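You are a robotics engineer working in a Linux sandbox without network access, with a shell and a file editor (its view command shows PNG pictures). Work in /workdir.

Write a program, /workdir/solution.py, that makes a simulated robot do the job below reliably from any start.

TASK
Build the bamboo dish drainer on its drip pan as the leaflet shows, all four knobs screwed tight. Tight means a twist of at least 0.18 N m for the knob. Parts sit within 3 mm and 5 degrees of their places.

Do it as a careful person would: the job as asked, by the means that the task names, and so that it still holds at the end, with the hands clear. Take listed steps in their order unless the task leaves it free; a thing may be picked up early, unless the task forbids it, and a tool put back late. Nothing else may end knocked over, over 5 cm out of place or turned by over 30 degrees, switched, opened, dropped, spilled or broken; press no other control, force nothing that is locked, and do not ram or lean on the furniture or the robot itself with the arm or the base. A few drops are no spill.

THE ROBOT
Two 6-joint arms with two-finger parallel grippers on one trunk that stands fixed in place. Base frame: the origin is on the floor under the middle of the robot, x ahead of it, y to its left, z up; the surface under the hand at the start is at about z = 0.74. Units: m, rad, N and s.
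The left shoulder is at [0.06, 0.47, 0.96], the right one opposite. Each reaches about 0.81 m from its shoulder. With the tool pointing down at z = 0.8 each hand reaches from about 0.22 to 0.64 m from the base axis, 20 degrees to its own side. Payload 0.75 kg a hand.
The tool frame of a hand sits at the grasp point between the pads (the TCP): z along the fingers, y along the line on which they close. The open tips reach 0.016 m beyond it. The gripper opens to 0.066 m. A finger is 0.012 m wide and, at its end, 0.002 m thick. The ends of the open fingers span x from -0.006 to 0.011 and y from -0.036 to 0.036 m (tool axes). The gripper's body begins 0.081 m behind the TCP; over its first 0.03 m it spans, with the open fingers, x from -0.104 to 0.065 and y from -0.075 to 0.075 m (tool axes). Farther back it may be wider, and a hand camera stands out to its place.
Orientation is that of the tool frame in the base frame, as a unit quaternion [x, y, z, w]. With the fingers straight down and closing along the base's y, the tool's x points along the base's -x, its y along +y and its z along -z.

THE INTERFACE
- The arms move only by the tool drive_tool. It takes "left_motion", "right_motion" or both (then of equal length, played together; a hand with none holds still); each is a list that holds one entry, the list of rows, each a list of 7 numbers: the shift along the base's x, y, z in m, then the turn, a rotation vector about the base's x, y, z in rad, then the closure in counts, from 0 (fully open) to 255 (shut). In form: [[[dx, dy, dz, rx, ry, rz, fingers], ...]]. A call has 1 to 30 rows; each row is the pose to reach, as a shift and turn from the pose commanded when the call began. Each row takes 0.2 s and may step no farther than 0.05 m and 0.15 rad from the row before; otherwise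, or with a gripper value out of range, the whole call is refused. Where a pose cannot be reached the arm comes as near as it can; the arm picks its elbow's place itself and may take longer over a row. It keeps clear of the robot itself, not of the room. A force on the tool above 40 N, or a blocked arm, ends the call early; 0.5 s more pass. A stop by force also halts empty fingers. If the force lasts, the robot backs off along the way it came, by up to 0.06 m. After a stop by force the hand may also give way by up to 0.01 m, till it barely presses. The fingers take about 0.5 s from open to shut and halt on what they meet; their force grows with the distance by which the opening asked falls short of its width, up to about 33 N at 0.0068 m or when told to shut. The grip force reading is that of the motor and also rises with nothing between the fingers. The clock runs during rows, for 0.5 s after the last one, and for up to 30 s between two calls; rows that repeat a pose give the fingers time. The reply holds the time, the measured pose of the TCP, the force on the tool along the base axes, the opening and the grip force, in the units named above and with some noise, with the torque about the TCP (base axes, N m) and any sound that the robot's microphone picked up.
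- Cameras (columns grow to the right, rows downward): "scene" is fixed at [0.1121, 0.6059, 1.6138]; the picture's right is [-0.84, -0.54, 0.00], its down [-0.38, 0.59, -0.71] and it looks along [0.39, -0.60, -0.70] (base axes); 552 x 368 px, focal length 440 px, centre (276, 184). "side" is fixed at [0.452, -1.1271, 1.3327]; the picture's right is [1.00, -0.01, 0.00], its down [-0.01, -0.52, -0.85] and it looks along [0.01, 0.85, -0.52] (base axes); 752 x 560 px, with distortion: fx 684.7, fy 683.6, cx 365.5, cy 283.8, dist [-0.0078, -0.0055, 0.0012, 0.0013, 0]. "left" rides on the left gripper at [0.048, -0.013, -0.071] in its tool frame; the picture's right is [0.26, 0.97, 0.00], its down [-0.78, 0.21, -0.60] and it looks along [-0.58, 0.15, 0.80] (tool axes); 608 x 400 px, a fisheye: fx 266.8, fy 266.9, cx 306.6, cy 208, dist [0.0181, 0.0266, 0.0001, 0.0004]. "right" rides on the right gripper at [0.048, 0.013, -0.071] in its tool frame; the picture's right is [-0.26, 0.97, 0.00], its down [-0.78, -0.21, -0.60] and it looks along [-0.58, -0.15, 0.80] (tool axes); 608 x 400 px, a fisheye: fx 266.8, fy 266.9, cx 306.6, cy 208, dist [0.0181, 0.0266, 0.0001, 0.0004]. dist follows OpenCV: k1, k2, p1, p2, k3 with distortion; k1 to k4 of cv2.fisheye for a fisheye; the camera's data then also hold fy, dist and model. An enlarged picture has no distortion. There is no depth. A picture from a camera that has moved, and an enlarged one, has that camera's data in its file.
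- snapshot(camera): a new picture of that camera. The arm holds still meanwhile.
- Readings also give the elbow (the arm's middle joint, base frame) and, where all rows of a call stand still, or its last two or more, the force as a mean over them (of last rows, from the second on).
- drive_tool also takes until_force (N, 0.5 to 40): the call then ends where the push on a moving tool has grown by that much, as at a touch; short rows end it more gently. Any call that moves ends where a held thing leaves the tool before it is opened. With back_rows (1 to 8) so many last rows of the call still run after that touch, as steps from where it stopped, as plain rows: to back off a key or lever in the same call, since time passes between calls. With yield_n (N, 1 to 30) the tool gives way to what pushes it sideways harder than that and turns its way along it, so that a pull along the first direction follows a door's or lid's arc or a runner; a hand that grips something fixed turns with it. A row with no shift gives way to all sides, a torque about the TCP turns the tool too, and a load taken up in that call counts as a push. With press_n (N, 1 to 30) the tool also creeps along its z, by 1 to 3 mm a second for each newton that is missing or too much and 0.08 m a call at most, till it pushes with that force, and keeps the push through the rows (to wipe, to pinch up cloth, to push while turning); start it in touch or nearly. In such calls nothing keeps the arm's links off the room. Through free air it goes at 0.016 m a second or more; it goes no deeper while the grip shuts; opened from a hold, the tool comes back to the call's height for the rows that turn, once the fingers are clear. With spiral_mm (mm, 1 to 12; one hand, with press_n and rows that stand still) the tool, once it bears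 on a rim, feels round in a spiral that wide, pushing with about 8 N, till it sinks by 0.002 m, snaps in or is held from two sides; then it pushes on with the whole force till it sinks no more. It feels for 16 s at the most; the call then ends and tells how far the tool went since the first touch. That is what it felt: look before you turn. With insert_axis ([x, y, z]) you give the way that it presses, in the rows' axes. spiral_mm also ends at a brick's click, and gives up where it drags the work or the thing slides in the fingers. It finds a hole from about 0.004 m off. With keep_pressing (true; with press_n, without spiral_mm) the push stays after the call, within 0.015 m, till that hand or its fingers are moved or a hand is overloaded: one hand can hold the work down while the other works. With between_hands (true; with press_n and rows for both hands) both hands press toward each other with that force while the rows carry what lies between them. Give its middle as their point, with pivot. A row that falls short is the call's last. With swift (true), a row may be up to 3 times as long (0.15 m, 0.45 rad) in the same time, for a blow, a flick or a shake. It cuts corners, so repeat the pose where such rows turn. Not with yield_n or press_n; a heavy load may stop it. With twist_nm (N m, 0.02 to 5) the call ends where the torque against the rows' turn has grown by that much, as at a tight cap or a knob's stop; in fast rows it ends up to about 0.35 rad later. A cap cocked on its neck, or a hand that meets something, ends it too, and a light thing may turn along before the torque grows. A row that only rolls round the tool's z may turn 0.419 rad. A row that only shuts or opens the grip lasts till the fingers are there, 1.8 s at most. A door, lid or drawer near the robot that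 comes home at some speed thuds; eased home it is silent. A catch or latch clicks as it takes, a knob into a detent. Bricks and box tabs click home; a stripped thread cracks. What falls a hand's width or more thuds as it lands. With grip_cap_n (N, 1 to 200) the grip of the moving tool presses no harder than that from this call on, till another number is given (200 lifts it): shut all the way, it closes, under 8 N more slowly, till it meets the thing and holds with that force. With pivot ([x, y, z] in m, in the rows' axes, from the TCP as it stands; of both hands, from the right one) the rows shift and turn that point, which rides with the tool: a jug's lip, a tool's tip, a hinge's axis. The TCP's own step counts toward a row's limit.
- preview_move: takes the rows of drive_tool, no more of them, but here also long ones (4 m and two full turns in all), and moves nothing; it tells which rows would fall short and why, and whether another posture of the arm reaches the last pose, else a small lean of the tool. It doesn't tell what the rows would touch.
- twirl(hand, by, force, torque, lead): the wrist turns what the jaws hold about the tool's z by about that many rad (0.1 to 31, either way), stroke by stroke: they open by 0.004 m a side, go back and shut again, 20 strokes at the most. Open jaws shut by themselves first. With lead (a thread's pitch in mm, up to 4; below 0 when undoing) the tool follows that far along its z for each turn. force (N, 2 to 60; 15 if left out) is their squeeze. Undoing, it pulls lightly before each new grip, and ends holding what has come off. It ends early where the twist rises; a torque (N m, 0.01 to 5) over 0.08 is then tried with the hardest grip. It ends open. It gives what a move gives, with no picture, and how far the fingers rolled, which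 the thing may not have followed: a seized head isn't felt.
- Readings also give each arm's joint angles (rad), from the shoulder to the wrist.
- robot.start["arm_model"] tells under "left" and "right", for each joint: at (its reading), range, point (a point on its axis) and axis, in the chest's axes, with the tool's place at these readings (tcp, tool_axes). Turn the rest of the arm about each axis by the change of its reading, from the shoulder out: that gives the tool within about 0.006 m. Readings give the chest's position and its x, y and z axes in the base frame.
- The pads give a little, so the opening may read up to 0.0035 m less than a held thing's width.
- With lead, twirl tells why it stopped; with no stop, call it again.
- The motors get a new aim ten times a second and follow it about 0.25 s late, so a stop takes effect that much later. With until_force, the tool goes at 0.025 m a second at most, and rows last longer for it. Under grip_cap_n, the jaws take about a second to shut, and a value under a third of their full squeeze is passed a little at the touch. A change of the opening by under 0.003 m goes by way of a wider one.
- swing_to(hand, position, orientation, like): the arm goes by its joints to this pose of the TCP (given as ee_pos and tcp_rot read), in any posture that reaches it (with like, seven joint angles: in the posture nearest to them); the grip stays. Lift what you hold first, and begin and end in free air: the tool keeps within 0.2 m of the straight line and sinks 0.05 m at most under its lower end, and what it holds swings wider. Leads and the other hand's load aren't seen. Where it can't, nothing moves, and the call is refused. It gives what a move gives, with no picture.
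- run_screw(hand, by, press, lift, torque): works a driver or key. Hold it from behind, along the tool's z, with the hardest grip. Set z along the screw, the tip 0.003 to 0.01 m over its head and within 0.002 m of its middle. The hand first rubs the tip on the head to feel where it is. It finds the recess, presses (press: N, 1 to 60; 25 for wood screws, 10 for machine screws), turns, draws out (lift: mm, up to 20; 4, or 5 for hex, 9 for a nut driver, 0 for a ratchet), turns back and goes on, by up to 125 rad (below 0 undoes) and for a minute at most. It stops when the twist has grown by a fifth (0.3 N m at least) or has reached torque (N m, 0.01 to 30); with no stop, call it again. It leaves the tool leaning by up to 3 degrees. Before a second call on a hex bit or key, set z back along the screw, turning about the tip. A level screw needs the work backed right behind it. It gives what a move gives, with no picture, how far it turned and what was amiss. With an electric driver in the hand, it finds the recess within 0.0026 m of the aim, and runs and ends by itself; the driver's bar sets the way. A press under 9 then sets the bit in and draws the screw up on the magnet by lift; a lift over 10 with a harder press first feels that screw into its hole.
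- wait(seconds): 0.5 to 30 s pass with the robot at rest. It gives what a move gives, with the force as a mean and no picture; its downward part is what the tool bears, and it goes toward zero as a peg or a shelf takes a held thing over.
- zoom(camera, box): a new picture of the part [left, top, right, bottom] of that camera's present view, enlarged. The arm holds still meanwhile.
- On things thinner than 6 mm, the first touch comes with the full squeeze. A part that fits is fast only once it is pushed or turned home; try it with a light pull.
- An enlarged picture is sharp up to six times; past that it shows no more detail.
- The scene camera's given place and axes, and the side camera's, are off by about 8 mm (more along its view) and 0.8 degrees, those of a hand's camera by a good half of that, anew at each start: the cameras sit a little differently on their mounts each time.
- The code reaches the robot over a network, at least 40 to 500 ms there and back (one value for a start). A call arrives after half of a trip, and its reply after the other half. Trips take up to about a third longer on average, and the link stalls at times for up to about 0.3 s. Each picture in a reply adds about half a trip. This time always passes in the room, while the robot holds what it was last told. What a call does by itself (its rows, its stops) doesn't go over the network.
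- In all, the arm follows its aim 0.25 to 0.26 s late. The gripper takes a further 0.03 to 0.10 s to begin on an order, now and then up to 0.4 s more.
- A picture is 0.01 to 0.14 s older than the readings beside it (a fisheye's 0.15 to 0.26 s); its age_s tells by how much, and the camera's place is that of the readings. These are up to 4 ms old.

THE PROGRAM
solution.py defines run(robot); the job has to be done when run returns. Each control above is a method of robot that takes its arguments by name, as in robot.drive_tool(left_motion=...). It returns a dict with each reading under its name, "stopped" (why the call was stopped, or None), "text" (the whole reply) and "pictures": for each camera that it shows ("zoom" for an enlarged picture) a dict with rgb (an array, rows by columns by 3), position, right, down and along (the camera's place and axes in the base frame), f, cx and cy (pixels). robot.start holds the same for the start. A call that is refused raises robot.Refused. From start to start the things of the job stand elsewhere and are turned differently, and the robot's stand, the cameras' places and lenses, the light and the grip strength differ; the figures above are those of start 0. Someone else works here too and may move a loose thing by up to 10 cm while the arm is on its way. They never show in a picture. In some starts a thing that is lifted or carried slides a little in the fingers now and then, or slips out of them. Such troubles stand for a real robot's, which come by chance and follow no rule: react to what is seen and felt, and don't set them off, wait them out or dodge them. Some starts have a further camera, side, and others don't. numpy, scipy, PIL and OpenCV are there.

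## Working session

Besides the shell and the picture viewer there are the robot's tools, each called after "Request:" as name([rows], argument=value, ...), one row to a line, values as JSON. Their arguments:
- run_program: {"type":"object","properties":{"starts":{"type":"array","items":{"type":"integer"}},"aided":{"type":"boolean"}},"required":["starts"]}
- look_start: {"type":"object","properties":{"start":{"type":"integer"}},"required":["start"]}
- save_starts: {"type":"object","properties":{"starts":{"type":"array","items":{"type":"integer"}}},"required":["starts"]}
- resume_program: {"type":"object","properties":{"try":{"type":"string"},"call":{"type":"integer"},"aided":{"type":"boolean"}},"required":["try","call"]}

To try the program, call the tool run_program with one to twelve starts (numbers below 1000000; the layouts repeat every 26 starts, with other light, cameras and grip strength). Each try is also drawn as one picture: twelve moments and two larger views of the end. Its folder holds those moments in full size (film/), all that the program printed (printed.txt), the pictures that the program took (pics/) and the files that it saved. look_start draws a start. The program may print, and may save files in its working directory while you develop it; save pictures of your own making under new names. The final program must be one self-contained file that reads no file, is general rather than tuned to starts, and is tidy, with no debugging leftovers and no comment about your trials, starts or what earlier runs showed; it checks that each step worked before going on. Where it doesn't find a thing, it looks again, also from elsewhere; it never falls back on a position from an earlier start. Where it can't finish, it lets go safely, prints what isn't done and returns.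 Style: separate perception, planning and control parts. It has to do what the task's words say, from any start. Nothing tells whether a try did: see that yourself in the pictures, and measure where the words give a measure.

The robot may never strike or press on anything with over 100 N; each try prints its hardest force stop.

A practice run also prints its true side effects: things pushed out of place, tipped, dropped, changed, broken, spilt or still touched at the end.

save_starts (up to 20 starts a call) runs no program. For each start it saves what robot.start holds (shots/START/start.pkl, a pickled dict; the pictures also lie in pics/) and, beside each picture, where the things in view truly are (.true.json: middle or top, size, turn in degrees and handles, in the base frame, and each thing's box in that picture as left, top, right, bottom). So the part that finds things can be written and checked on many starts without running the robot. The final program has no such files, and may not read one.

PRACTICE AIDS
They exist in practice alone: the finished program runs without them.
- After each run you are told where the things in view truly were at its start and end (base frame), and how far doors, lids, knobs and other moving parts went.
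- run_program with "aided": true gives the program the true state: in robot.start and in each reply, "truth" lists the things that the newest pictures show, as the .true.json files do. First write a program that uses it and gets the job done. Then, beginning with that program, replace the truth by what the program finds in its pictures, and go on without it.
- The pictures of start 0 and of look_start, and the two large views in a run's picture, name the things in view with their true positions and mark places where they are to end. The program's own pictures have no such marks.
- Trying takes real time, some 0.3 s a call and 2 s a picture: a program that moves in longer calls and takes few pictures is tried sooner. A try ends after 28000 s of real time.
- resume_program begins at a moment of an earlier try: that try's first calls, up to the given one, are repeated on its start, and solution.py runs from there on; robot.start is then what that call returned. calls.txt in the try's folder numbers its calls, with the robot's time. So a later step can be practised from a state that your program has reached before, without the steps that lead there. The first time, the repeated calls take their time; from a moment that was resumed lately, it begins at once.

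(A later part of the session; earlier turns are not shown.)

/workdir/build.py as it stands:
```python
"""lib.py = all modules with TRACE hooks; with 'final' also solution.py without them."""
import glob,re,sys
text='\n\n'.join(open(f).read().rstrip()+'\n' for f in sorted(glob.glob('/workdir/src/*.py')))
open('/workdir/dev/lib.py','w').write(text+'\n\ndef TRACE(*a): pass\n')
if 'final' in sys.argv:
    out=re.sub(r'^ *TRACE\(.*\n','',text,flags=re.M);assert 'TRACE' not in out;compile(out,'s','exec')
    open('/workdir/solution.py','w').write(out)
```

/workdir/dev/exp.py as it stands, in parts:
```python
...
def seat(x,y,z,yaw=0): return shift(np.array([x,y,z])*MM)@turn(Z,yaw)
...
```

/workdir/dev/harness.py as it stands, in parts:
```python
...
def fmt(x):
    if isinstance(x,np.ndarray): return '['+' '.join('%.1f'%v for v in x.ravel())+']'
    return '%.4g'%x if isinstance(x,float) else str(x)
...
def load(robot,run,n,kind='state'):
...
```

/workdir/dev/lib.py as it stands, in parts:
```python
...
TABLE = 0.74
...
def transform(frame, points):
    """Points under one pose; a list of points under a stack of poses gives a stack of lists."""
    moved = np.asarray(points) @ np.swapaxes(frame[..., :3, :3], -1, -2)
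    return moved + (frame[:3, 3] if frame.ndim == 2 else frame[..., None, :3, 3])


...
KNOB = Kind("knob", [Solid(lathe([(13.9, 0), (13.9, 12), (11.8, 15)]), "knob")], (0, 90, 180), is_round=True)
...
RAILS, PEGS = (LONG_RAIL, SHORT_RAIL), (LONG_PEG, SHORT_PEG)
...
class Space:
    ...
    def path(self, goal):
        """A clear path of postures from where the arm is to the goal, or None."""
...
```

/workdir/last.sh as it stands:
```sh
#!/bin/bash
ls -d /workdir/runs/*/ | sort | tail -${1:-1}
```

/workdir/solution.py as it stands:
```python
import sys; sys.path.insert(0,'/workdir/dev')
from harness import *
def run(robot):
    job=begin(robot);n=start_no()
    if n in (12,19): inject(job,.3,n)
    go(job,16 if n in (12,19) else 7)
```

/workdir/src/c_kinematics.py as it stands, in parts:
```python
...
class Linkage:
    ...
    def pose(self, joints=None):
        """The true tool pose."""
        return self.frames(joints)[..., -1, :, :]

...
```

```bash
cd /workdir && cat src/b_kit.py src/h_workshop.py src/g_control.py
```

```text
# ======================================================================================
# The kit. A part's frame lies under its middle, x along its length, z up as built.
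# ======================================================================================

SOCKET_X, SOCKET_Y = 115.0, 85.0
ENDS, SIDES = (-SOCKET_X, SOCKET_X), (-SOCKET_Y, SOCKET_Y)
PAN_FLOOR = 3.7
POST_TOP, STUD_TOP, BAR_TOP = 88.0, 113.0, 45.0
SLAT_PITCH, SLAT_NOTCH = 30.0, 4.0
RAIL_TOP, TENON, THREAD = 14.0, 13.0, 5.0
LONG_PEG_HOLES = (-78.0, -26.0, 26.0, 78.0)
SHORT_PEG_HOLES = (-65.0, 0.0, 65.0)


class Kind:
    """A kind of part: its solids, and the rolls about its x axis in which it can lie."""

    def __init__(self, name, solids, rolls=(0,), is_round=False):
        self.name, self.solids, self.is_round = name, solids, is_round
        self.material = solids[0].material
        self.corners = np.vstack([solid.corners for solid in solids])
        self.low, self.high = self.corners.min(0), self.corners.max(0)
        self.middle = (self.low + self.high) / 2
        self.bounds = np.array(box(*zip(self.low, self.high)))
        self.cloud = cloud(solids, 0.008)
        points = self.low + (self.high - self.low) * scattered(3000)
        self.samples = points[np.any([solid.contains(points) for solid in solids], 0)][:48]
        self.spins = turn(Z, np.linspace(0, 2 * np.pi, 16 if is_round else 2, endpoint=False))
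        self.rests = []
        for roll in rolls:
            rolled = turn(X, np.radians(roll)) @ shift(-solids[0].middle)
            self.rests.append(shift(-Z * transform(rolled, self.corners)[:, 2].min()) @ rolled)


def pan_solids():
    """The floor, four walls and four sockets."""
    tray = np.array(rounded_rectangle(129, 99, 2, 0) + rounded_rectangle(139.2, 109.2, 13, 12.7))
    shapes = [box((-127, 127), (-97, 97), (0, PAN_FLOOR))]
    shapes += [tray[tray[:, axis] * side > 0] for axis in (0, 1) for side in (-1, 1)]
    shapes += [lathe([(15, 3), (15, 24.5), (13.5, 26)], x, y) for x in ENDS for y in SIDES]
    return [Solid(corners, "steel") for corners in shapes]


def frame_solids():
    solids = [Solid(box((-76, 76), (-6, 6), (31.5, BAR_TOP)), "bamboo")]
    for x in SIDES:
        solids.append(Solid(lathe([(9, 0), (10, 1), (10, POST_TOP)], x), "bamboo"))
        solids.append(Solid(lathe([(2.75, POST_TOP), (2.75, STUD_TOP - 1), (1.8, STUD_TOP)], x, sides=12), "bamboo"))
    for k in range(-3, 3):
        low, high = max(k * SLAT_PITCH + 6.6, -76), min((k + 1) * SLAT_PITCH - 6.6, 76)
        tooth = box((low, high), (-6, 6), (BAR_TOP, 50.8)) + box((low + 1.5, high - 1.5), (-5, 5), (52.3,))
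        solids.append(Solid(tooth, "bamboo"))
    return solids


def slat_solids():
    spans = ((-133, -121.6), (-108.4, 108.4), (121.6, 133))
    return [Solid(box((-133, 133), (-6, 6), (SLAT_NOTCH, 15.3)) + box((-132.3, 132.3), (-5.3, 5.3), (16,)), "bamboo")] + [
        Solid(box((low, high), (-6, 6), (1.5, SLAT_NOTCH)) + box((low + 1.5, high - 1.5), (-5, 5), (0,)), "bamboo")
        for low, high in spans]


def rail_solids(peg_holes):
    holes = [(x, 4.0) for x in peg_holes] + [(-SOCKET_X, 3.4), (SOCKET_X, 3.4)]
    return [Solid(box((-133, 133), (-11, 11), (0, RAIL_TOP)), "rail")] + [
        Solid(lathe([(r, z - 0.02), (r, z + 0.02)], x, sides=16), "hole") for x, r in holes for z in (0, RAIL_TOP)]


def peg_solids(height):
    return [Solid(lathe([(6.5, TENON), (6.5, height - 12), (3, height)]), "bamboo"),
            Solid(lathe([(3, 0), (3.9, 1), (3.9, TENON)], sides=16), "bamboo")]


PAN = Kind("drip pan", pan_solids())
BLOCK = Kind("peg block", [Solid(box((-85, 85), (-40, 40), (0, 20)), "block")])
FRAME = Kind("end frame", frame_solids(), (90,))
SLAT = Kind("slat", slat_solids(), (0, 90, 180))
LONG_RAIL = Kind("four-peg rail", rail_solids(LONG_PEG_HOLES), (0, 90))
SHORT_RAIL = Kind("three-peg rail", rail_solids(SHORT_PEG_HOLES), (0, 90))
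KNOB = Kind("knob", [Solid(lathe([(13.9, 0), (13.9, 12), (11.8, 15)]), "knob")], (0, 90, 180), is_round=True)
LONG_PEG = Kind("long peg", peg_solids(113), (90,), is_round=True)
SHORT_PEG = Kind("short peg", peg_solids(78), (90,), is_round=True)
RAILS, PEGS = (LONG_RAIL, SHORT_RAIL), (LONG_PEG, SHORT_PEG)

LOOSE_KINDS = [PAN, BLOCK, LONG_RAIL, SHORT_RAIL] + 2 * [FRAME] + 5 * [SLAT] + 4 * [KNOB]
PEGS_IN_BLOCK = ([(LONG_PEG, shift(np.array([x, 21, 7]) * MM)) for x in (-63, -21, 21, 63)]
                 + [(SHORT_PEG, shift(np.array([x, -21, 7]) * MM)) for x in (-42, 0, 42)])


class Seat:
    """A part's place on the pan. Its key points meet the bearing parts when it is still entry above that place."""

    def __init__(self, kind, bearer, place, entry, keys=(0,), yaw=0.0):
        self.kind, self.bearer, self.entry = kind, bearer, entry * MM
        self.local = shift(np.array(place) * MM) @ turn(Z, yaw)
        self.keys = np.outer(keys, X) * MM


# The pan is the same both ways round. Its y axis, and so the side of the long pegs, is taken to point this way.
FAR_SIDE = np.array([1, -0.3, 0])
DECK = PAN_FLOOR + POST_TOP + RAIL_TOP
LEAFLET = [
    [Seat(FRAME, PAN, (x, 0, PAN_FLOOR), 26 - PAN_FLOOR, SIDES, np.pi / 2) for x in ENDS],
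    [Seat(SLAT, FRAME, (0, k * SLAT_PITCH, PAN_FLOOR + BAR_TOP - SLAT_NOTCH), 11.3, ENDS) for k in range(-2, 3)],
    [Seat(kind, FRAME, (0, y, DECK - RAIL_TOP), STUD_TOP - POST_TOP, ENDS) for kind, y in zip((SHORT_RAIL, LONG_RAIL), SIDES)],
    [Seat(KNOB, FRAME, (x, y, DECK), STUD_TOP - POST_TOP - RAIL_TOP) for x in ENDS for y in SIDES],
    [Seat(LONG_PEG, LONG_RAIL, (x, SOCKET_Y, DECK - TENON), TENON) for x in LONG_PEG_HOLES],
    [Seat(SHORT_PEG, SHORT_RAIL, (x, -SOCKET_Y, DECK - TENON), TENON) for x in SHORT_PEG_HOLES],
]
# ======================================================================================
# Control: moving about and looking
# ======================================================================================

def bounds(part):
    return transform(part.pose(), part.kind.bounds)


class Workshop:
    """Joins the robot to the scene: moves that keep clear of things, and looks that update the scene."""

    PARKED = np.array([-0.2, -0.35, 1.95, 0.0, 1.4, 0.0])
    SURVEY = np.array([
        (0.06, 0.12, 1.76, 0.18, 0.67, 2.6), (0.42, 0.22, 1.97, 1.1, 0.35, 1.45), (0.75, 0.0, 1.9, 0.62, 0.81, 1.4),
        (-0.64, 0.13, 1.83, 0.72, 1.03, 1.0), (0.45, 0.32, 1.51, 0.59, 1.12, 0.7), (0.34, 0.32, 1.29, 0.2, 1.58, 0.0),
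        (-0.53, 0.05, 1.98, 0.35, 1.43, -1.2), (0.58, -0.24, 2.45, -0.48, 0.43, -2.2)])
    WIDE = (110, 10, 500, 390)

    def __init__(self, robot):
        self.rig = Rig(robot)
        self.arms = self.rig.arms
        self.scene = Scene([arm.linkage for arm in self.arms])
        self.outlooks = {arm: outlooks(arm.linkage) for arm in self.arms}
        self.table_rgb = {}

    @staticmethod
    def mirrored(arm, posture):
        return posture * np.where((1, 0, 0, 1, 0, 1), -arm.linkage.side, 1)

    def arm_of(self, linkage):
        return self.arms[self.scene.linkages.index(linkage)]

    def held(self, arm):
        return next((part for part in self.scene.parts if part.parent is arm.linkage), None)

    def travel(self, arm, posture, insist=True):
        path = Space(self.scene, arm.linkage).path(posture)
        if path is None and insist:
            self.park(self.rig.other(arm), False)
            path = Space(self.scene, arm.linkage).path(posture)
        if path is None:
            raise Setback(f"the {arm.name} arm has no clear path")
        arm.follow(path)

    def park(self, arm, insist=True):
        posture = np.r_[self.mirrored(arm, self.PARKED)[:5], arm.linkage.joints[5]]
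        if abs(posture - arm.linkage.joints).max() > 0.1:
            self.travel(arm, posture, insist)

    def approach(self, arm, tool, height):
        """Brings the tool to a height above a pose, with the other arm out of the way down to it."""
        space = Space(self.scene, arm.linkage)
        headroom = space.headroom(tool, height)
        postures = arm.linkage.solve(shift(np.outer((headroom, 0), Z)) @ tool)
        if space.separation(postures).min() < 0.025:
            self.park(self.rig.other(arm))
        self.travel(arm, postures[0])

    def withdraw(self, arm, least=0.03):
        """Lifts the hand straight up until it is free to travel."""
        tool = arm.linkage.pose()
        height = Space(self.scene, arm.linkage).headroom(tool, least)
        if height:
            arm.glide(shift(height * Z) @ tool)

    def survey(self):
        views = []
        for arm in self.arms:
            self.park(self.rig.other(arm))
            own = []
            for posture in self.mirrored(arm, self.SURVEY):
                self.travel(arm, np.minimum(posture, (0.15, 9, 9, 9, 9, 9)) if arm.linkage.side > 0 else posture)
                own.append(self.rig.picture(arm, self.WIDE))
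            self.table_rgb[arm] = table_colour(own)
            for view in own:
                view.balance(self.table_rgb[arm])
            views += own
        return views

    def picture(self, arm, points=None):
        """A wide view, or one enlarged to what the camera sees of the points."""
        window = self.WIDE
        if points is not None:
            pixels = np.clip(lens_pixels(arm.linkage.pose() @ arm.linkage.mount(), points), (50, 0), (558, 400))
            low, high = pixels.min(0) - 14, pixels.max(0) + 14
            middle, half = (low + high) / 2, np.maximum((high - low) / 2, 50)
            window = np.clip([middle - half, middle + half], 0, LENS_SIZE).ravel()
        view = self.rig.picture(arm, window)
        view.balance(self.table_rgb[arm])
        return view

    def look(self, arms, points, *doubtful):
        evidence = self.scene.update([self.picture(arm, points) for arm in arms], doubtful)
        TRACE("look", evidence)
        for part in self.scene.lying():
            if part.kind in GRASPS and evidence[part].points >= 25 and evidence[part].share < 0.2:
                self.scene.lose(part)
                raise Setback(f"a {part} is not where it was")
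        return evidence

    def go_and_see(self, arm, points, parts, earlier=(), ahead=(), steep=0.35):
        """Brings the camera to where it best sees the points, which lie on the parts, and returns its place."""
        other = self.rig.other(arm).linkage
        solids = other.solids(other.joints, other.gap) + self.scene.solids(parts)
        space = Space(self.scene, arm.linkage, ahead)
        for posture in itertools.islice(viewpoints(space, self.outlooks[arm], points, solids, earlier, steep), 8):
            if np.array_equal(posture, arm.linkage.joints):
                break
            path = space.path(posture)
            if path is not None:
                arm.follow(path)
                break
        return (arm.linkage.pose() @ arm.linkage.mount())[:3, 3]

    def seek(self):
        """Looks for the parts whose places are unknown: first where they were last, then all over the table."""
        scene = self.scene
        places = [part.last_pose[:2, 3] for part in scene.missing() if part.last_pose is not None]
        rounds = [np.array([scene.table[0, 0] + x, y]) for x in (0.13, 0.36)
                  for y in np.linspace(*scene.table[:, 1] + (0.14, -0.14), 5)]
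        rounds.sort(key=lambda place: length(place - places[0]) if places else place[1])
        for place, count in [(place, 4) for place in places] + [(place, 2) for place in rounds]:
            area = np.r_[place, TABLE] + box(*2 * [(-0.13, -0.04, 0.04, 0.13)], (0.02,))
            arm = min(self.arms, key=lambda each: length(each.linkage.shoulder[:2] - place) + bool(self.held(each)))
            self.park(self.rig.other(arm))
            eyes, views = [], []
            for _ in range(count):
                eyes.append(self.go_and_see(arm, area, scene.parts, eyes, steep=0.65))
                views.append(self.picture(arm, np.r_[place, TABLE] + box((-0.2, 0.2), (-0.2, 0.2), (0,))))
                for part in self.review(views, place) if len(views) > 1 else ():
                    if len(part.kind.rests) > 1:
                        self.examine(arm, part)
                if not scene.missing():
                    return
        raise Setback("some parts are nowhere to be seen")

    def review(self, views, place):
        """Finds afresh those loose parts that the views don't show in their places, and returns them."""
        scene = self.scene
        TRACE("views", views, place)
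        for part in scene.lying():
            scene.loosen(part, lying(0.001, 0.005))
        evidence = scene.observe(views, reaches=(12, 6))
        TRACE("look", evidence)
        for part in scene.lying():
            if pooled([evidence[each] for each in scene.group(part)]).refutes and best_views(views, part.middle(), 1):
                scene.lose(part)
        missing = scene.missing()
        while scene.missing() and hunt(scene, views, place):
            scene.observe(views, reaches=(8, 4))
        return [part for part in missing if part.located]

    def examine(self, arm, part):
        """Takes two close looks at a part's nearer end, to learn which side is up."""
        reach = max(part.kind.high[0] - 0.018, 0) * X
        ends = transform(part.pose(), part.kind.middle + [reach, -reach])
        end, eyes, views = ends[length(ends - arm.linkage.shoulder).argmin()], [], []
        for _ in range(2):
            eyes.append(self.go_and_see(arm, end[None], [part], eyes, steep=0.5))
            views.append(self.picture(arm, end[None]))
        find_upper_side(self.scene, part, views)
# ======================================================================================
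# Control
# ======================================================================================

FULL_SQUEEZE = 200


class Setback(Exception):
    """A step went wrong in a way that a new look and a new attempt may mend."""


class Arm:
    """Moves one arm to true poses, allowing for its sag and for the friction in its joints.

    A joint stays put until its aim is LAG beyond where it would come to rest without friction.
    """

    COMPLIANCE = np.array([10, 2.45, 2.4, 13, 8, 45]) * 1e-3
    LAG = np.array([2.5, 11, 6, 3, 3, 2]) * 1e-3
    MASSES = ((1, UPPER_ARM / 2, 0.8), (2, FOREARM * Z / 2, 0.73), (6, np.array([-0.015, 0, -0.11]), 0.8))

    def __init__(self, rig, linkage):
        self.rig, self.linkage, self.name = rig, linkage, linkage.name
        self.slack = np.zeros(6)
        self.closure = 0
        self.force, self.twist = np.zeros(3), 0.0

    def take_readings(self, reply):
        tool = pose(Rotation.from_quat(reply[self.name + "_tcp_rot"]).as_matrix(), reply[self.name + "_ee_pos"])
        joints = self.linkage.read_joints(tool)
        self.slack = np.clip(self.slack + self.linkage.joints - joints, -self.LAG, self.LAG)
        self.linkage.joints, self.linkage.gap = joints, reply[self.name + "_finger_gap"]
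        self.force, self.twist = np.array(reply[self.name + "_force"]), -tool[:3, 2] @ reply[self.name + "_torque"]

    def sag(self, joints):
        frames = self.linkage.frames(joints)
        torques = np.zeros(6)
        for link, centre, mass in self.MASSES:
            moments = np.cross(transform(frames[link], centre) - frames[:6, :3, 3], -9.81 * mass * Z)
            torques += (moments * Linkage.axes(frames)).sum(1) * (np.arange(6) <= link)
        return self.COMPLIANCE * torques

    def aim(self):
        """The joint angles that the motors are aiming at, as far as the readings tell."""
        return self.linkage.joints - self.sag(self.linkage.joints) + self.slack

    def drive(self, aims, pace=1.0, **options):
        """Sends the motors' aim through these joint angles, in rows as long as the pace allows."""
        def span(a, b):
            step = difference(a, b)
            return max(length(step[:3]) / 0.045, length(step[3:]) / 0.14)

        aim, before = self.aim(), self.linkage.joints
        corners = [self.linkage.read_pose(joints) for joints in (aim, *aims)]
        marks = np.cumsum([0] + [span(a, b) + 1e-6 for a, b in itertools.pairwise(corners)])
        places = np.interp(np.linspace(0, marks[-1], int(marks[-1] / pace) + 2), marks, np.arange(len(marks)))
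        tools = [displaced(corners[int(k)], k % 1 * difference(corners[int(k) + 1], corners[int(k)]))
                 for k in places[:-1]] + 2 * [corners[-1]]
        for first in range(0, len(tools) - 1, 30):
            reply = self.send([difference(tool, tools[first]) for tool in tools[first + 1:first + 31]], **options)
            if reply["stopped"]:
                self.slack = np.zeros(6)
                raise Setback(f"the {self.name} arm was stopped: {reply['stopped']}")
        moved = self.linkage.joints - before
        way = np.sign(aims[-1] - (aim, *aims)[-2])
        return way, moved, aims[-1] + self.sag(self.linkage.joints) - self.linkage.joints

    def steer(self, aims, pace=1.0):
        way, moved, slack = self.drive(aims, pace)
        sliding = (len(aims) > 1) | (moved * way > 0.004)
        self.slack = np.where(sliding, way * self.LAG, np.clip(slack, -self.LAG, self.LAG))

    def send(self, steps, closures=None, **options):
        rows = [[*map(float, step), closure] for step, closure in zip(steps, closures or itertools.repeat(self.closure))]
        return self.rig.call("drive_tool", **{self.name + "_motion": [rows]}, **options)

    def follow(self, path, pace=1.0):
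        """Moves the joints along a path of postures."""
        aims, slack = [], self.slack
        for before, joints in itertools.pairwise([self.linkage.joints, *path]):
            slack = np.clip(slack + 6 * (joints - before), -self.LAG, self.LAG)
            aims.append(joints - self.sag(joints) + slack)
        self.drive(aims, pace)
        self.slack = slack
        TRACE("follow", self, path[-1])

    def glide(self, goal, pace=0.5):
        """Moves the tool in a straight line."""
        start = self.linkage.pose()
        step = difference(goal, start)
        count = int(length(step[:3]) / 0.015 + length(step[3:]) / 0.1) + 1
        self.follow([self.linkage.solve(displaced(start, step * (k + 1) / count)) for k in range(count)], pace)

    def drag(self, tools):
        """Pulls something over the table through these poses. The arm trails, so the aim leads and at last gives way again."""
        self.follow(self.linkage.solve(tools), 0.25)
        leads = []
        while True:
            behind = difference(tools[-1], self.linkage.pose()) * (1, 1, 0, 0, 0, 0)
            leads.append(behind)
            TRACE("note", "behind", behind[:2] / MM, self.force, self.twist, self.linkage.gap)
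            if length(behind) < 0.003 or len(leads) > 3 or length(sum(leads)) > 0.05:
                break
            self.send(np.linspace(0, behind, 4)[1:])
        self.send(np.linspace(0, -sum(leads), 4)[1:])

    def nudge(self, wanted, point, pace=0.25):
        """Moves a point that rides on the tool by a small way. The aim is only shifted, since it turns in coarse steps."""
        linkage = self.linkage
        jacobian = linkage.jacobian(linkage.joints)
        to_joints = np.linalg.inv(jacobian)[:, :3]
        to_point = adjoint(shift(linkage.pose()[:3, 3] - point))[:3] @ jacobian
        step = np.zeros(3)
        for _ in range(40):
            slack = self.slack + to_joints @ step
            step += 0.6 * (wanted - to_point @ (slack - np.clip(slack, -self.LAG, self.LAG)))
        self.steer([linkage.read_joints(shift(step) @ linkage.read_pose(self.aim()))], pace)

    def settle(self, goal, tolerance=0.001):
        for _ in range(5):
            error = difference(goal, self.linkage.pose())
            TRACE("settle", self, error)
            if length(error[3:]) > 0.03:
                self.glide(goal)
            elif length(error[:3] * (1, 1, 0.7)) > tolerance:
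                self.nudge(error[:3], goal[:3, 3])
            else:
                return

    def set_gap(self, gap):
        """The fingers take this gap during the next move."""
        self.closure = int(np.clip(255 * (1 - gap / 0.0655), 0, 255))

    def easing(self):
        """The shift of the aim that takes the slack out of the joints, so that a jolt won't move the tool."""
        step = -self.linkage.jacobian(self.linkage.joints)[:3] @ self.slack
        self.slack = np.zeros(6)
        return step

    def grip(self, gap, squeeze=FULL_SQUEEZE):
        step, before = np.r_[self.easing(), 0, 0, 0], self.closure
        self.set_gap(gap)
        self.send([step, step], [before, self.closure], grip_cap_n=squeeze)

    def stroke(self, gap, angle, sink=0.0, stride=0.4, squeeze=FULL_SQUEEZE, **options):
        """Sets the fingers, lowers the aim and rolls the tool; tells whether the twist ended the roll."""
        axis, before, step = self.linkage.read_pose(self.aim())[:3, 2], self.closure, self.easing()
        rolls = [np.r_[step - sink * Z, roll * axis] for roll in np.linspace(0, angle, int(np.ceil(abs(angle) / stride)) + 1)]
        self.set_gap(gap)
        reply = self.send(2 * [np.r_[step, 0, 0, 0]] + rolls, [before] + [self.closure] * (len(rolls) + 1),
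                          grip_cap_n=squeeze, **options)
        self.slack = np.zeros(6)
        if reply["stopped"] and "torque" not in reply["stopped"]:
            raise Setback(f"the {self.name} arm was stopped: {reply['stopped']}")
        return bool(reply["stopped"])


class Rig:
    """The robot: its two arms and their cameras."""

    PICTURE_AGE = 0.26

    def __init__(self, robot):
        self.robot, self.has_moved = robot, False
        start = robot.start
        self.arms = [Arm(self, Linkage(name, np.add(start["chest position"], start["arm_model"][name]["point"][1])))
                     for name in ("right", "left")]
        for arm in self.arms:
            arm.take_readings(start)
            arm.slack = np.zeros(6)

    def other(self, arm):
        return self.arms[arm is self.arms[0]]

    def call(self, control, **arguments):
        try:
            reply = getattr(self.robot, control)(**arguments)
        except self.robot.Refused as refusal:
            raise Setback(f"the robot refused a move: {refusal}") from refusal
        self.has_moved = control != "zoom"
        if self.has_moved:
            for arm in self.arms:
                arm.take_readings(reply)
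        TRACE("call", control, arguments, reply)
        return reply

    def picture(self, arm, window):
        """A picture is older than its readings, so it is put off until the arms have been at rest that long."""
        time.sleep(self.PICTURE_AGE * self.has_moved)
        reply = self.call("zoom", camera=arm.name, box=[int(edge) for edge in window])
        return View(reply["pictures"]["zoom"], arm.linkage, self.other(arm).linkage)
```

```bash
cd /workdir && sed -n 470,560p src/d_perception.py; cat dev/harness.py; cat lg.sh sum.sh
```

```text
                        blocks.append(weighted @ levers @ twist)
                        pull += twist.T @ (weighted @ offsets[group])
                    information += np.vstack(twists).T @ np.vstack(blocks)
                system = np.eye(size) + prior @ information
                step = np.linalg.solve(system, prior @ pull - total)
                total += step
                self.correct(step, views, play_slots)
                for outline, _, _ in batches:
                    outline.locate()
        posterior = np.linalg.solve(system, prior)[:known, :known]
        self.covariance = (posterior + posterior.T) / 2
        outlines = [outline for outline, _, _ in batches]
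        for outline in outlines:
            outline.residuals(2 * outline.noise())
        TRACE("fit", outlines)
        return {part: weigh_evidence(part, outlines) for part in parts}

    def observe(self, views, parts=None, **options):
        """Like fit, but a part that the views don't bear out has no say in the estimate."""
        parts = self.located() if parts is None else parts
        saved = self.save()
        evidence = self.fit(views, parts, **options)
        sound = [part for part in parts if evidence[part].share >= 0.4 or not evidence[part].points]
        if len(sound) < len(parts):
            self.restore(saved)
            evidence.update(self.fit(views, sound, **options))
        return evidence

    def recapture(self, part, views, share):
        """Seeks a better fit than this share for a part, from first guesses far out where it is most in doubt."""
        saved, block = self.save(), np.ix_(part.slots, part.slots)
        scale = np.repeat((1, part.kind.high.max()), 3)
        variances, axes = np.linalg.eigh(self.covariance[block] * np.outer(scale, scale))
        ways = (axes * np.sqrt(abs(variances))).T[:2:-1] / scale
        best = part.local
        for guess in [np.zeros(6)] + [size * way for size in (2.5, -2.5, 6, -6) for way in ways]:
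            part.local = part.local @ small_pose(guess)
            self.covariance[block] *= 4
            evidence = pooled(self.fit(views, self.group(part), (100, 30, 8)).values())
            TRACE("recapture", part, guess, evidence)
            if evidence.confirms and evidence.share > share:
                share, best = evidence.share, part.local
            self.restore(saved)
            if share > 0.78:
                break
        part.local = best

    def update(self, views, doubtful):
        """Like observe, but those of the doubtful parts that fit badly are sought farther afield."""
        saved = self.save()
        evidence = self.observe(views)
        for part in doubtful:
            found = pooled([evidence[each] for each in self.group(part)])
            if found.points >= 12 and found.share < 0.62:
                self.restore(saved)
                self.recapture(part, views, found.share + 0.1)
                saved = self.save()
                evidence = self.observe(views)
        return evidence


# ======================================================================================
# Perception: the first map of the table
# ======================================================================================

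class Chart:
    """What the views show just above the table, as seen from above: a share for each material."""

    CELL = 0.002
    LOW, HIGH = np.array([0.0, -1.1]), np.array([1.1, 0.9])
    SHAPE = tuple(((HIGH - LOW) / CELL).round().astype(int).tolist())

    def __init__(self, views, masked=(), height=0.008):
        xs, ys = (np.float32(low + self.CELL * np.arange(count)) for low, count in zip(self.LOW, self.SHAPE))
        sums = np.zeros((len(xs) * len(ys), len(MATERIALS)), np.float32)
        for view in views:
            camera = view.pose()
            lens = np.array([[view.focal, 0, view.centre[0]], [0, view.focal, view.centre[1]], Z])
            corner = np.r_[self.LOW, TABLE + height] - camera[:3, 3]
            warp = lens @ camera[:3, :3].T @ np.stack([Y * self.CELL, X * self.CELL, corner], 1)
            colours, free = (cv2.warpPerspective(image, warp, self.SHAPE[::-1], flags=cv2.WARP_INVERSE_MAP | 1)
                             for image in (view.colours, self.unmasked(view, camera, [*masked, *view.robot_solids()])))
            dx, dy = xs[:, None] - camera[0, 3], ys - camera[1, 3]
            steep = corner[2] ** 2 / (dx ** 2 + dy ** 2 + corner[2] ** 2)
            ahead = dx * camera[0, 2] + dy * camera[1, 2] + corner[2] * camera[2, 2] > 0
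            cells = np.flatnonzero((free > 0) & ahead & (steep > 0.25))
            fits = likeness(colours.reshape(-1, 3)[cells]) ** 3 + 1e-30
            fits[:, MATERIALS.index("hole")] = 0
            fits *= (steep.ravel()[cells] ** 2 / fits.sum(1))[:, None]
            fits[:, ROBOT] = 0
            sums[cells] += fits
"""Dev harness: tracing, overlay pictures, state pickles for resume_program."""
from tools import *
import traceback
class H: n=0;t=0;last=None;verbose=1;job=None;stop=None;t0=time.time();truth=None;reply=None
SKIP=('left_','right_','chest','time','left joints','right joints','truth')
PATCH=dict(slide=None,subject=None,setback=None,free_slides=0,fumbles=0,inspected_for=LEAFLET[0],flaws=[],most_done=0,idle_moves=0)
class Halt(BaseException): pass
def xy(F): return 'lost' if F is None else '(%.2f,%.2f,%d)'%(F[0,3],F[1,3],np.degrees(heading(F)))
def gd(h): T=h.tool;return h.linkage.name[0].upper()+'%d/%d'%(abs(T[0,3]+.012*T[0,2])*1e3,np.degrees(np.arccos(min(1,-T[2,2]))).round())
def fmt(x):
    if isinstance(x,np.ndarray): return '['+' '.join('%.1f'%v for v in x.ravel())+']'
    return '%.4g'%x if isinstance(x,float) else str(x)
def say(*a): print(f'[{H.n}]',*map(fmt,a),flush=True,file=open('log.txt','a') if '/runs/' in os.getcwd() else sys.stdout)
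def trace(tag,*a):
    if tag=='call':
        H.n+=1;c,k,r=a
        if 'time' in r: H.t=r['time'];H.reply=r
        H.truth=r.get('truth');print(H.n,c,H.t,'%.2f %.2f'%(time.time()-H.t0,time.process_time()),file=open('times.txt','a'))
        ex=[l for l in r['text'].split('\n') if not l.startswith(SKIP)] if c!='zoom' else []
        if ex or r['stopped']: say('CALL',c,r['stopped'],ex)
    elif tag=='fit': H.last=a[0]
    elif tag=='look': overlay();say('   look',ev(a[0]))
    elif tag=='views':
        if '/runs/' in os.getcwd(): P(open(f'views_{H.n}.pkl','wb')).dump((H.job,H.n,a))
    elif tag=='side': say('    side',a[0],a[0].pose()[2,:3],'%d/%.0f'%(a[1].points,a[1].share*100));H.k=getattr(H,'k',0)+1;overlay('abcd'[H.k%4-1])
    elif tag=='hunt':
        if a[2].share>.45 or H.verbose>1: say('    hunt',a[0],'%.2f %d/%.0f'%(a[1],a[2].points,a[2].share*100),a[0].middle()*1e3,int(np.degrees(heading(a[0].pose()))),a[0].pose()[2,:3])
    elif tag=='before': H.before=a[0].local
    elif tag=='sighted': p=a[0].part;say('   sighted: in hand',difference(inverse(p.local),inverse(H.before))*1e3,'doubt %.2f'%(a[1]*1e3),'off',a[0].offsets()*1e3)
    elif tag=='recapture': say('    recapture',a[0],'%d/%.0f'%(a[2].points,a[2].share*100)) if not a[1].any() or a[2].share>.7 else 0
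    elif tag=='alone': say('alone',len(a[0]),float(np.mean(a[0])))
    elif tag=='calibrated': say('calibrated',float(np.mean([e.share for e in a[0].values()])))
    elif tag=='lead' and H.n>34: say('    lead',a[0],float(a[1]),a[2]*1e3,[round(float(x),2) for x in a[3]])
    elif tag=='note': say('  ',*a)
    elif tag=='save': save(*a)
    elif tag=='setback':
        say('SETBACK',a[0]);H.limit-=1
        if H.limit<=0: H.stop=lambda *a:True
    elif tag=='op' and a[0]=='screw': say('OP',a[0],a[1],xy(a[1].pose()),a[2].name,'t %d real %d cpu %d'%(H.t,time.time()-H.t0,time.process_time()))
    elif tag=='op':
        x=a[2];say('OP',a[0],a[1],xy(a[1].pose()),gd(x) if a[0]=='pick' else (gd(x.hold),xy(x.sweep[-1])) if a[0]=='slide' else (x.frame is not None and xy(x.frame),x.goal is not None and int(x.goal),x.taker and gd(x.taker)),'t %d real %d cpu %d'%(H.t,time.time()-H.t0,time.process_time()))
    elif tag=='settle' and H.verbose>1: say('    settle',a[1]*1e3)
    elif tag=='follow' and H.verbose>2: say('    follow err',(a[1]-a[0].linkage.joints)*1e3)
lib.TRACE=trace
def overlay(name=''):
    if H.last: montage([draw(o) for o in H.last[:4]],len(H.last[:4]),f'ov_{H.n:04d}{name}.jpg')
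CONST={**{k.name:k for k in LOOSE_KINDS+list(PEGS)},**{f'st{i}':s for i,s in enumerate(LEAFLET)},**{f'seat{i}_{j}':x for i,s in enumerate(LEAFLET) for j,x in enumerate(s)}}
class P(pickle.Pickler):
    def persistent_id(s,o): return 'robot' if o is H.job.hands.rig.robot else next((k for k,v in CONST.items() if v is o),None)
def save(name,extra=None):
    P(open(f'state_{H.n}.pkl','wb')).dump((H.job,H.n,extra));say('SAVED',name)
    if H.stop and H.stop(name,extra): raise Halt()
def load(robot,run,n,kind='state'):
    class U(pickle.Unpickler):
        def persistent_load(s,k): return robot if k=='robot' else CONST[k]
    H.job,H.n,extra=U(open(f'/workdir/runs/{run}/{kind}_{n}.pkl','rb')).load()
    for p in H.job.scene.parts: p.__dict__={**Part(p.kind).__dict__,**p.__dict__}
    for k,v in PATCH.items(): H.job.__dict__.setdefault(k,v)
    H.job.hands.rig.has_moved=True
    if robot:
        for a in H.job.hands.arms: a.take_readings(robot.start)
    return H.job,extra
def ev(e): return ' '.join(f'{p.kind.name.split()[-1][:2]}:{v.points}/{v.share*100:.0f}' for p,v in e.items() if v.points>=12)
def mm(v): return (np.array(v)*1e3).round(1)
def go(job,limit=6):
    H.limit=limit
    try: job.work();job.stand_back();say('END',job.report(),'t %d real %d cpu %d'%(H.t,time.time()-H.t0,time.process_time()))
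    except Halt: pass
    except Exception: say(traceback.format_exc()[-900:])
def begin(robot):
    H.job=Job(robot);return H.job
def start_no(): return int(os.getcwd().split('start')[-1])
def inject(job,p,seed=0,most=99):
    """drops the load in some carrying moves"""
    rng=np.random.default_rng(seed);follow=Arm.follow;H.drops=0;seen=set()
    def f(arm,path,pace=1.0):
        part=job.hands.held(arm)
        if part and pace==1.0 and part not in seen and H.drops<most and rng.random()<p:
            seen.add(part);H.drops+=1;follow(arm,path[:1+int(rng.random()**2*len(path))]);say('INJECTED drop',part,part.middle()*1e3);arm.grip(.05);raise Setback('dropped')
        follow(arm,path,pace)
    Arm.follow=f
#!/bin/bash
# lg.sh RUN lo hi [exclude]
awk -F'[][]' -v a=$2 -v b=$3 '$2>=a && $2<=b' /workdir/runs/$1/log.txt | grep -vE "SAVED${4:+|$4}" | cut -c1-${W:-170}
#!/bin/bash
for d in $(/workdir/last.sh ${1:-1}); do echo "== $d"; python3 - $d <<'P'
import sys,re
o=''
for l in open(sys.argv[1]+'log.txt'):
    w=l.split()
    if ' OP pick' in l: o+=' %s%s:%s'%(w[0],w[3][:4],w[-7])
    elif ' OP screw' in l: o+='@'+w[0]
    elif ' OP slide' in l: o+=' %sSLIDE%s'%(w[0],''.join(w[6:8]))
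    elif ' OP leg' in l: o+=':'+w[-7][1:-2] if 'None)' not in w[-7] else '>' if 'False' in l else ''
    elif 'SAVED lined' in l: o+='.'
    elif 'pan off' in l: o+=' '+l[l.index('off'):l.index('turned')]
    elif 'CALL' in l and 'torque grew' not in l: o+=' {'+l.strip()[:130]+'}'
    elif re.search('SETBACK|END|INJECTED|Error|File ',l): o+='\n   '+l.strip()[:150]+' |'
print(o)
P
done
```

```bash
cd /workdir && for s in 3 8 12 19; do echo "== $s"; grep -n -E "inspected|SETBACK" runs/029_start$s/log.txt | cut -c1-190; done
```

```text
== 3
69:[142] SETBACK the right arm was stopped: stopped in row 18 (right hand): the held thing left the tool; the commanded pose is now the measured one
82:[162] SETBACK the end frame can't go in as it now sits in the fingers
156:[258]    inspected [1.1 1.0]
257:[399]    inspected [2.0 1.0 1.3 1.1 1.2 1.8 1.5]
304:[464]    inspected [1.2 1.8 1.0 1.7 1.9 1.9 1.2 2.0 1.4]
473:[752]    inspected [1.0 1.5 1.2 1.0 1.4 1.3 1.2 1.6 1.3 0.7 0.3 0.3 1.4]
554:[864]    inspected [1.6 1.3 1.4 1.8 0.9 1.4 0.6 1.3 1.0 1.4 0.8 0.7 0.9 1.1 1.0 1.1 1.1]
616:[950]    inspected [1.0 1.4 1.8 1.7 1.2 1.0 0.7 2.0 1.4 0.5 0.3 1.0 1.3 1.2 0.7 0.8 0.8 1.4 1.4 1.5]
== 8
78:[144]    inspected [0.7 0.8]
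99:[171] SETBACK the slat can't go in as it now sits in the fingers
164:[255] SETBACK the slat doesn't sit right
254:[389]    inspected [2.3 1.7 0.7 0.6 1.0 0.4 1.0]
306:[466]    inspected [2.7 1.6 2.8 3.8 1.2 1.9 2.3 1.2 2.0]
313:[474] SETBACK the four-peg rail doesn't sit right
342:[511] SETBACK the four-peg rail doesn't sit right
392:[577] SETBACK the four-peg rail doesn't sit right
447:[647] SETBACK the four-peg rail doesn't sit right
487:[699] SETBACK the four-peg rail doesn't sit right
== 12
12:[42] SETBACK dropped
41:[74] SETBACK dropped
84:[137] SETBACK dropped
129:[194]    inspected [0.7 1.9]
137:[204] SETBACK dropped
156:[220] SETBACK the fingers missed the slat
173:[230] SETBACK the slat has moved
178:[236] SETBACK the fingers missed the slat
232:[308] SETBACK dropped
273:[353] SETBACK dropped
295:[373] SETBACK the left arm was stopped: stopped in row 2 (left hand): the held thing left the tool; the commanded pose is now the measured one
388:[520]    inspected [2.2 3.5 0.7 1.1 1.6 0.9 0.8]
417:[558] SETBACK dropped
461:[620]    inspected [1.2 0.5 1.6 2.8 0.7 0.5 1.0 0.8 1.2]
587:[814] SETBACK dropped
696:[998]    inspected [2.2 2.1 1.2 2.0 2.3 1.9 1.6 1.6 2.2 0.4 1.8 2.2 0.4]
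709:[1012] SETBACK the slat doesn't sit right
712:[1016]    inspected [2.9 2.8 1.6 2.0 2.9 2.3 2.9 2.6 0.7 2.3 2.1 0.4]
731:[1040] SETBACK the slat doesn't sit right
754:[1071]    inspected [2.5 2.1 1.2 1.2 2.4 2.1 3.0 2.3 0.9 2.0 1.8 0.8]
773:[1094] SETBACK the slat doesn't sit right
776:[1098]    inspected [2.6 2.1 1.3 1.3 2.5 1.8 2.9 0.6 2.1 1.6 0.9]
790:[1113] SETBACK no part can be brought to its place
== 19
27:[77] SETBACK dropped
50:[103] SETBACK a knob is not where it was
72:[125] SETBACK the slat can't be made out in the hand
139:[238]    inspected [0.6 2.1]
147:[246] SETBACK the left arm was stopped: stopped in row 8 (left hand): the held thing left the tool; the commanded pose is now the measured one
207:[320] SETBACK the left arm was stopped: stopped in row 1 (left hand): the held thing left the tool; the commanded pose is now the measured one
283:[406] SETBACK the slat doesn't go in
343:[477] SETBACK the slat doesn't go in
403:[570] SETBACK the slat has moved
412:[583] SETBACK the slat can't be made out in the hand
461:[640] SETBACK the slat doesn't sit right
496:[685]    inspected [1.9 2.2 1.5 1.7 1.4 1.1 1.0]
545:[753]    inspected [2.2 1.4 1.3 1.7 1.4 2.2 1.9 1.9 1.4]
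552:[761] SETBACK the slat doesn't sit right
555:[765]    inspected [3.2 2.0 0.9 2.0 1.9 1.4 2.0 2.3]
562:[772] SETBACK the four-peg rail doesn't sit right
572:[789]    inspected [1.9 1.8 2.1 2.7 1.9 2.4 2.6]
580:[797] SETBACK no part can be brought to its place
582:[797] SETBACK no part can be brought to its place
584:[797] SETBACK no part can be brought to its place
586:[797] SETBACK no part can be brought to its place
```

```bash
cd /workdir && python3 build.py && cat > dev/r1.py <<'E'
import sys; sys.path.insert(0,'/workdir/dev')
from harness import *
import glob,re
for run in sys.argv[1:]:
    ns=sorted(int(re.findall(r'state_(\d+)',f)[0]) for f in glob.glob(f'/workdir/runs/{run}/state_*.pkl'))
    print(run)
    for n in ns[2::max(len(ns)//9,1)]:
        job,_=load(None,run,n);s=job.scene
        if not s.pan.located: continue
        P_=s.pan.pose()
        o=f'{n:4d} pan z {1e3*(P_[2,3]-TABLE):.1f} tilt {P_[2,0]*140:.1f} {P_[2,1]*110:.1f} |'
        for p in s.parts:
            if p.seat and p.kind is not KNOB and p.kind not in PEGS:
                z=(transform(p.pose(),p.seat.keys)[:,2]-TABLE-p.seat.local[2,3])*1e3
                o+=' '+p.kind.name.split()[-1][:2]+fmt(z)
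        print(o)
E
cd dev && python3 r1.py 029_start3 029_start8 029_start12 029_start19; cat ../src/c_kinematics.py
```

```text
029_start3
  49 pan z 0.3 tilt -0.1 0.2 |
 135 pan z 0.2 tilt 0.1 0.1 |
 219 pan z 1.7 tilt 0.0 0.9 | fr[1.4 2.4]
 314 pan z 1.2 tilt -0.2 0.2 | fr[0.9 1.4] fr[1.1 1.6] sl[-0.0 -0.3] sl[-0.8 -0.7]
 399 pan z 1.0 tilt 0.0 -0.3 | fr[1.4 1.2] fr[0.6 1.0] sl[-0.2 -0.3] sl[-0.1 -0.3] sl[-0.3 -0.2] sl[-0.6 -0.5] sl[-0.4 -0.4]
 490 pan z 1.2 tilt -0.3 -0.5 | ra[-0.1 -0.1] ra[-0.3 -0.3] fr[2.1 1.6] fr[1.0 1.3] sl[-0.3 1.3] sl[-0.2 -0.7] sl[0.4 0.1] sl[-0.7 0.3] sl[-0.2 0.8]
 674 pan z -0.3 tilt 0.7 -0.1 | ra[-0.4 -0.7] ra[-0.8 -1.2] fr[0.5 -0.1] fr[2.0 2.6] sl[2.6 0.3] sl[-1.0 -0.3] sl[0.3 0.0] sl[0.3 -0.4] sl[0.6 -0.1]
 793 pan z 0.9 tilt 0.4 0.2 | ra[-0.3 -0.3] ra[-0.3 -0.5] fr[1.0 0.3] fr[1.3 1.3] sl[-0.6 -0.9] sl[-0.2 0.1] sl[-0.3 -0.8] sl[-0.5 -0.0] sl[-0.4 -0.3]
 878 pan z 1.0 tilt 0.0 -0.0 | ra[-0.6 -0.1] ra[-0.1 -0.1] fr[1.4 1.3] fr[1.6 1.4] sl[0.0 0.1] sl[0.4 -0.5] sl[-0.4 0.7] sl[-0.2 -0.5] sl[-0.1 -0.1]
029_start8
  50 pan z 0.4 tilt -0.1 0.3 |
 124 pan z 0.7 tilt -0.0 0.1 | fr[1.0 0.3]
 181 pan z 1.0 tilt 0.0 0.2 | fr[1.8 1.2] fr[1.6 0.8]
 255 pan z 1.0 tilt -0.3 0.4 | fr[0.6 1.0] fr[0.9 0.9] sl[-0.4 -0.1]
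 329 pan z 0.7 tilt 0.1 1.0 | fr[1.5 1.7] fr[1.4 1.2] sl[-0.2 -0.0] sl[0.5 0.4] sl[-0.1 0.3]
 409 pan z 0.5 tilt -0.5 1.8 | fr[-1.1 -1.0] fr[2.1 2.1] sl[0.0 -0.9] sl[0.1 -0.2] sl[0.4 0.8] sl[0.3 0.2] sl[0.3 1.2]
 488 pan z 0.2 tilt 1.0 1.7 | ra[0.1 -0.3] fr[0.1 0.4] fr[2.0 1.9] sl[-0.1 -0.2] sl[-0.7 -0.1] sl[-0.4 -0.2] sl[-0.0 -0.5] sl[-0.0 0.2]
 577 pan z 0.3 tilt 1.3 1.4 | ra[-0.6 -0.2] fr[0.6 1.1] fr[0.1 0.5] sl[0.6 -0.4] sl[-0.2 -0.5] sl[-0.1 -0.6] sl[-0.4 -0.1] sl[-0.0 -0.4]
 663 pan z 1.0 tilt 1.6 0.7 | ra[-0.2 -0.3] fr[1.2 1.7] fr[-0.0 0.6] sl[1.0 -0.0] sl[-0.4 -0.4] sl[-0.3 -0.5] sl[-0.4 -0.1] sl[0.2 -0.1]
029_start12
  42 pan z 0.4 tilt -0.1 0.2 |
 128 pan z 0.7 tilt 0.1 -0.3 | fr[1.0 0.1]
 214 pan z 1.7 tilt 0.1 -0.2 | fr[1.5 1.0] fr[2.0 1.3]
 300 pan z 1.5 tilt 0.2 0.7 | fr[1.5 1.4] fr[1.9 1.7] sl[0.9 0.8]
 383 pan z 1.3 tilt 0.0 0.7 | fr[1.4 0.8] fr[0.9 1.9] sl[0.9 0.4] sl[0.1 0.2]
 522 pan z 0.3 tilt 0.6 1.0 | fr[1.3 1.3] fr[0.6 1.1] sl[0.6 1.3] sl[0.6 0.8] sl[1.0 0.2] sl[1.2 0.8] sl[0.2 0.2]
 628 pan z 0.3 tilt 0.2 0.6 | ra[-0.4 0.0] ra[0.2 0.2] fr[1.8 1.2] fr[2.4 1.5] sl[-0.2 -0.5] sl[0.7 -0.6] sl[-0.3 -0.4] sl[-0.0 -0.7] sl[-0.6 -0.6]
 804 pan z 0.7 tilt -0.5 0.3 | ra[1.3 -0.6] ra[-0.3 -1.7] fr[2.3 2.7] fr[1.1 0.2] sl[2.9 -1.3] sl[1.1 0.9] sl[0.2 -1.1] sl[0.6 3.8] sl[0.1 -0.6]
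 942 pan z 1.2 tilt 0.2 0.1 | ra[-0.1 -0.1] ra[-0.7 -0.5] fr[1.5 2.1] fr[1.9 1.5] sl[0.5 0.4] sl[0.4 0.7] sl[-1.6 2.2] sl[2.2 0.3] sl[-0.6 -0.2]
029_start19
  51 pan z 0.4 tilt -0.0 0.2 |
 125 pan z 0.6 tilt 0.0 0.2 |
 217 pan z 0.4 tilt 0.0 0.0 | fr[0.8 0.8]
 285 pan z 0.8 tilt 0.7 0.1 | fr[0.9 1.1] fr[1.8 1.5] sl[-0.5 -0.9]
 362 pan z 0.6 tilt 0.4 0.2 | fr[1.6 1.2] fr[2.2 1.7] sl[-0.4 0.0] sl[-0.7 -0.1]
 431 pan z 0.3 tilt 0.7 -0.1 | fr[0.8 0.9] fr[1.9 2.9] sl[0.2 0.9] sl[-0.8 0.7]
 508 pan z -0.1 tilt 0.5 -0.1 | fr[1.8 1.3] fr[0.5 0.6] sl[-0.6 1.4] sl[-1.4 -0.1]
 606 pan z 0.1 tilt 0.5 -0.2 | fr[0.2 1.0] fr[0.6 1.0] sl[-0.6 -0.5] sl[-0.5 -0.1] sl[-0.4 -0.5] sl[-0.5 -0.3]
 685 pan z 0.5 tilt 0.6 -0.2 | fr[1.2 1.1] fr[1.4 2.1] sl[-0.1 -0.6] sl[-0.6 -0.7] sl[-0.1 -0.1] sl[-0.1 -0.1] sl[-0.1 0.1]
 772 pan z 1.1 tilt 0.8 0.4 | ra[-1.1 -0.3] fr[0.7 0.7] fr[2.4 1.8] sl[0.1 -0.6] sl[-0.7 -0.5] sl[-0.5 -0.1] sl[0.3 -0.9]
# ======================================================================================
# The robot's kinematics
# ======================================================================================

UPPER_ARM, FOREARM, WRIST_TO_TOOL = np.array([0.06, 0.0, 0.3]), 0.3, 0.1997
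FINGER_TIP, FINGER_MIDDLE, FULL_OPENING = 0.016, 0.0025, 0.066
JOINT_LOW = np.array([-2.0, -1.2, 0.5, -1.9, 0.3, -2.9])
JOINT_HIGH = np.array([2.0, 1.17, 2.7, 1.9, 2.1, 2.9])
CAMERA_MOUNTS = {
    "left": pose(rotation([-0.5438, -0.4183, 1.2639]), [0.0479, -0.0127, -0.0715]),
    "right": pose(rotation([-0.4479, -0.5825, 1.7596]), [0.0480, 0.0127, -0.0708]),
}
FINGER = Solid(box((-2, 7), (0, 2), (16,)) + box((-25, 30), (3, 24), (-42,)) + box((-17, 22), (4, 25), (-75,)), "robot")
HAND = [Solid(corners, "robot") for corners in (
    box((-20, 22), (-75, 75), (-97, -74)), box((20, 65), (-24, 24), (-96, -73)),
    box((-118, -40), (-25, 25), (-138, -95)), box((-40, 25), (-27, 27), (-222, -86)))]
LINK = Solid(box((-28, 28), (-32, 32), (-20, 320)), "robot")


class Linkage:
    """An arm's geometry, with the errors of its readings as far as they have been learnt.

    The errors are six joint offsets, a twist of the shoulder and a twist of the camera's mount.
    """

    SPREAD = np.r_[0.015, 0.02, 0.02, 0.04, 0.04, 0.06, [0.004] * 3, 0.004, 0.004, 1e-4, [0.005] * 3, [0.006] * 3]

    def __init__(self, name, shoulder):
        self.name, self.shoulder = name, np.array(shoulder)
        self.side = np.sign(shoulder[1])
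        self.errors = np.zeros(18)
        self.slots = None
        self.joints, self.gap = np.zeros(6), FULL_OPENING

    @staticmethod
    def chain(base, joints):
        """The frames of the six joints and of the tool, for a posture or a stack of them."""
        turns = rotation(np.array([Z, Y, Y, Z, Y, Z]) * joints[..., None])
        links = np.moveaxis(pose(turns, [0 * Z, 0 * Z, UPPER_ARM, FOREARM * Z, 0 * Z, 0 * Z]), -3, 0)
        return np.stack(list(itertools.accumulate([base, *links, shift(WRIST_TO_TOOL * Z)], np.matmul))[1:], -3)

    @staticmethod
    def axes(frames):
        return frames[np.arange(6), :3, [2, 1, 1, 2, 1, 2]]

    @staticmethod
    def angles(base, tools):
        """Joint angles, elbow up, for a tool pose or a stack of them; beyond reach the elbow is straight."""
        local = inverse(base) @ tools
        wrist = local[..., :3, 3] - WRIST_TO_TOOL * local[..., :3, 2]
        upper, crook = length(UPPER_ARM), np.arctan2(UPPER_ARM[0], UPPER_ARM[2])
        bend = np.arccos(np.clip((length(wrist) ** 2 - upper ** 2 - FOREARM ** 2) / (2 * upper * FOREARM), -1, 1))
        waist = np.arctan2(wrist[..., 1], wrist[..., 0])
        lean = (np.arctan2(length(wrist[..., :2]), wrist[..., 2])
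                - np.arctan2(FOREARM * np.sin(bend), upper + FOREARM * np.cos(bend)))
        cw, sw, cp, sp = np.cos(waist), np.sin(waist), np.cos(lean + bend), np.sin(lean + bend)
        forearm = np.stack([cw * cp, sw * cp, -sp, -sw, cw, 0 * cw, cw * sp, sw * sp, cp], -1)
        m = forearm.reshape(waist.shape + (3, 3)) @ local[..., :3, :3]
        return np.stack([waist, lean - crook, bend + crook, np.arctan2(m[..., 1, 2], m[..., 0, 2]),
                         np.arccos(np.clip(m[..., 2, 2], -1, 1)), np.arctan2(m[..., 2, 1], -m[..., 2, 0])], -1)

    def read_pose(self, joints):
        """The tool pose as the robot itself reckons it."""
        return self.chain(shift(self.shoulder), joints)[..., -1, :, :]

    def read_joints(self, tool):
        return self.angles(shift(self.shoulder), tool)

    def base(self):
        return shift(self.shoulder) @ small_pose(self.errors[6:12])

    def mount(self):
        return CAMERA_MOUNTS[self.name] @ small_pose(self.errors[12:])

    def frames(self, joints=None):
        return self.chain(self.base(), (self.joints if joints is None else joints) + self.errors[:6])

    def pose(self, joints=None):
        """The true tool pose."""
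        return self.frames(joints)[..., -1, :, :]

    def solve(self, tools):
        """The joint readings at which the tool truly has these poses."""
        return self.angles(self.base(), tools) - self.errors[:6]

    def slack(self, tools):
        """How far the joints stay within their working range; below zero a pose is out of reach."""
        joints = self.solve(tools)
        return np.minimum(joints - JOINT_LOW, JOINT_HIGH - joints).min(-1)

    def jacobian(self, joints):
        frames = self.frames(joints)
        axes = self.axes(frames)
        return np.vstack([np.cross(axes, frames[-1, :3, 3] - frames[:6, :3, 3]).T, axes.T])

    def twists(self, size, joints=None):
        """How the tool moves, as a twist in the base frame, with each of the estimator's unknowns."""
        frames = self.frames(joints)
        axes = self.axes(frames)
        result = np.zeros((6, size))
        result[:, self.slots[:6]] = np.vstack([np.cross(frames[:6, :3, 3], axes).T, axes.T])
        result[:, self.slots[6:12]] = adjoint(self.base())
        return result

    def solids(self, joints, gap, fingers_only=False):
        """The arm as a list of (solid, pose)."""
        frames = self.frames(joints)
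        finger = shift(Y * gap / 2)
        mirror = shift(2 * FINGER_MIDDLE * X) @ turn(Z, np.pi)
        result = [(FINGER, frames[-1] @ finger), (FINGER, frames[-1] @ mirror @ finger)]
        if not fingers_only:
            result += [(solid, frames[-1]) for solid in HAND] + [(LINK, frames[2]), (LINK, frames[1])]
        return result
```

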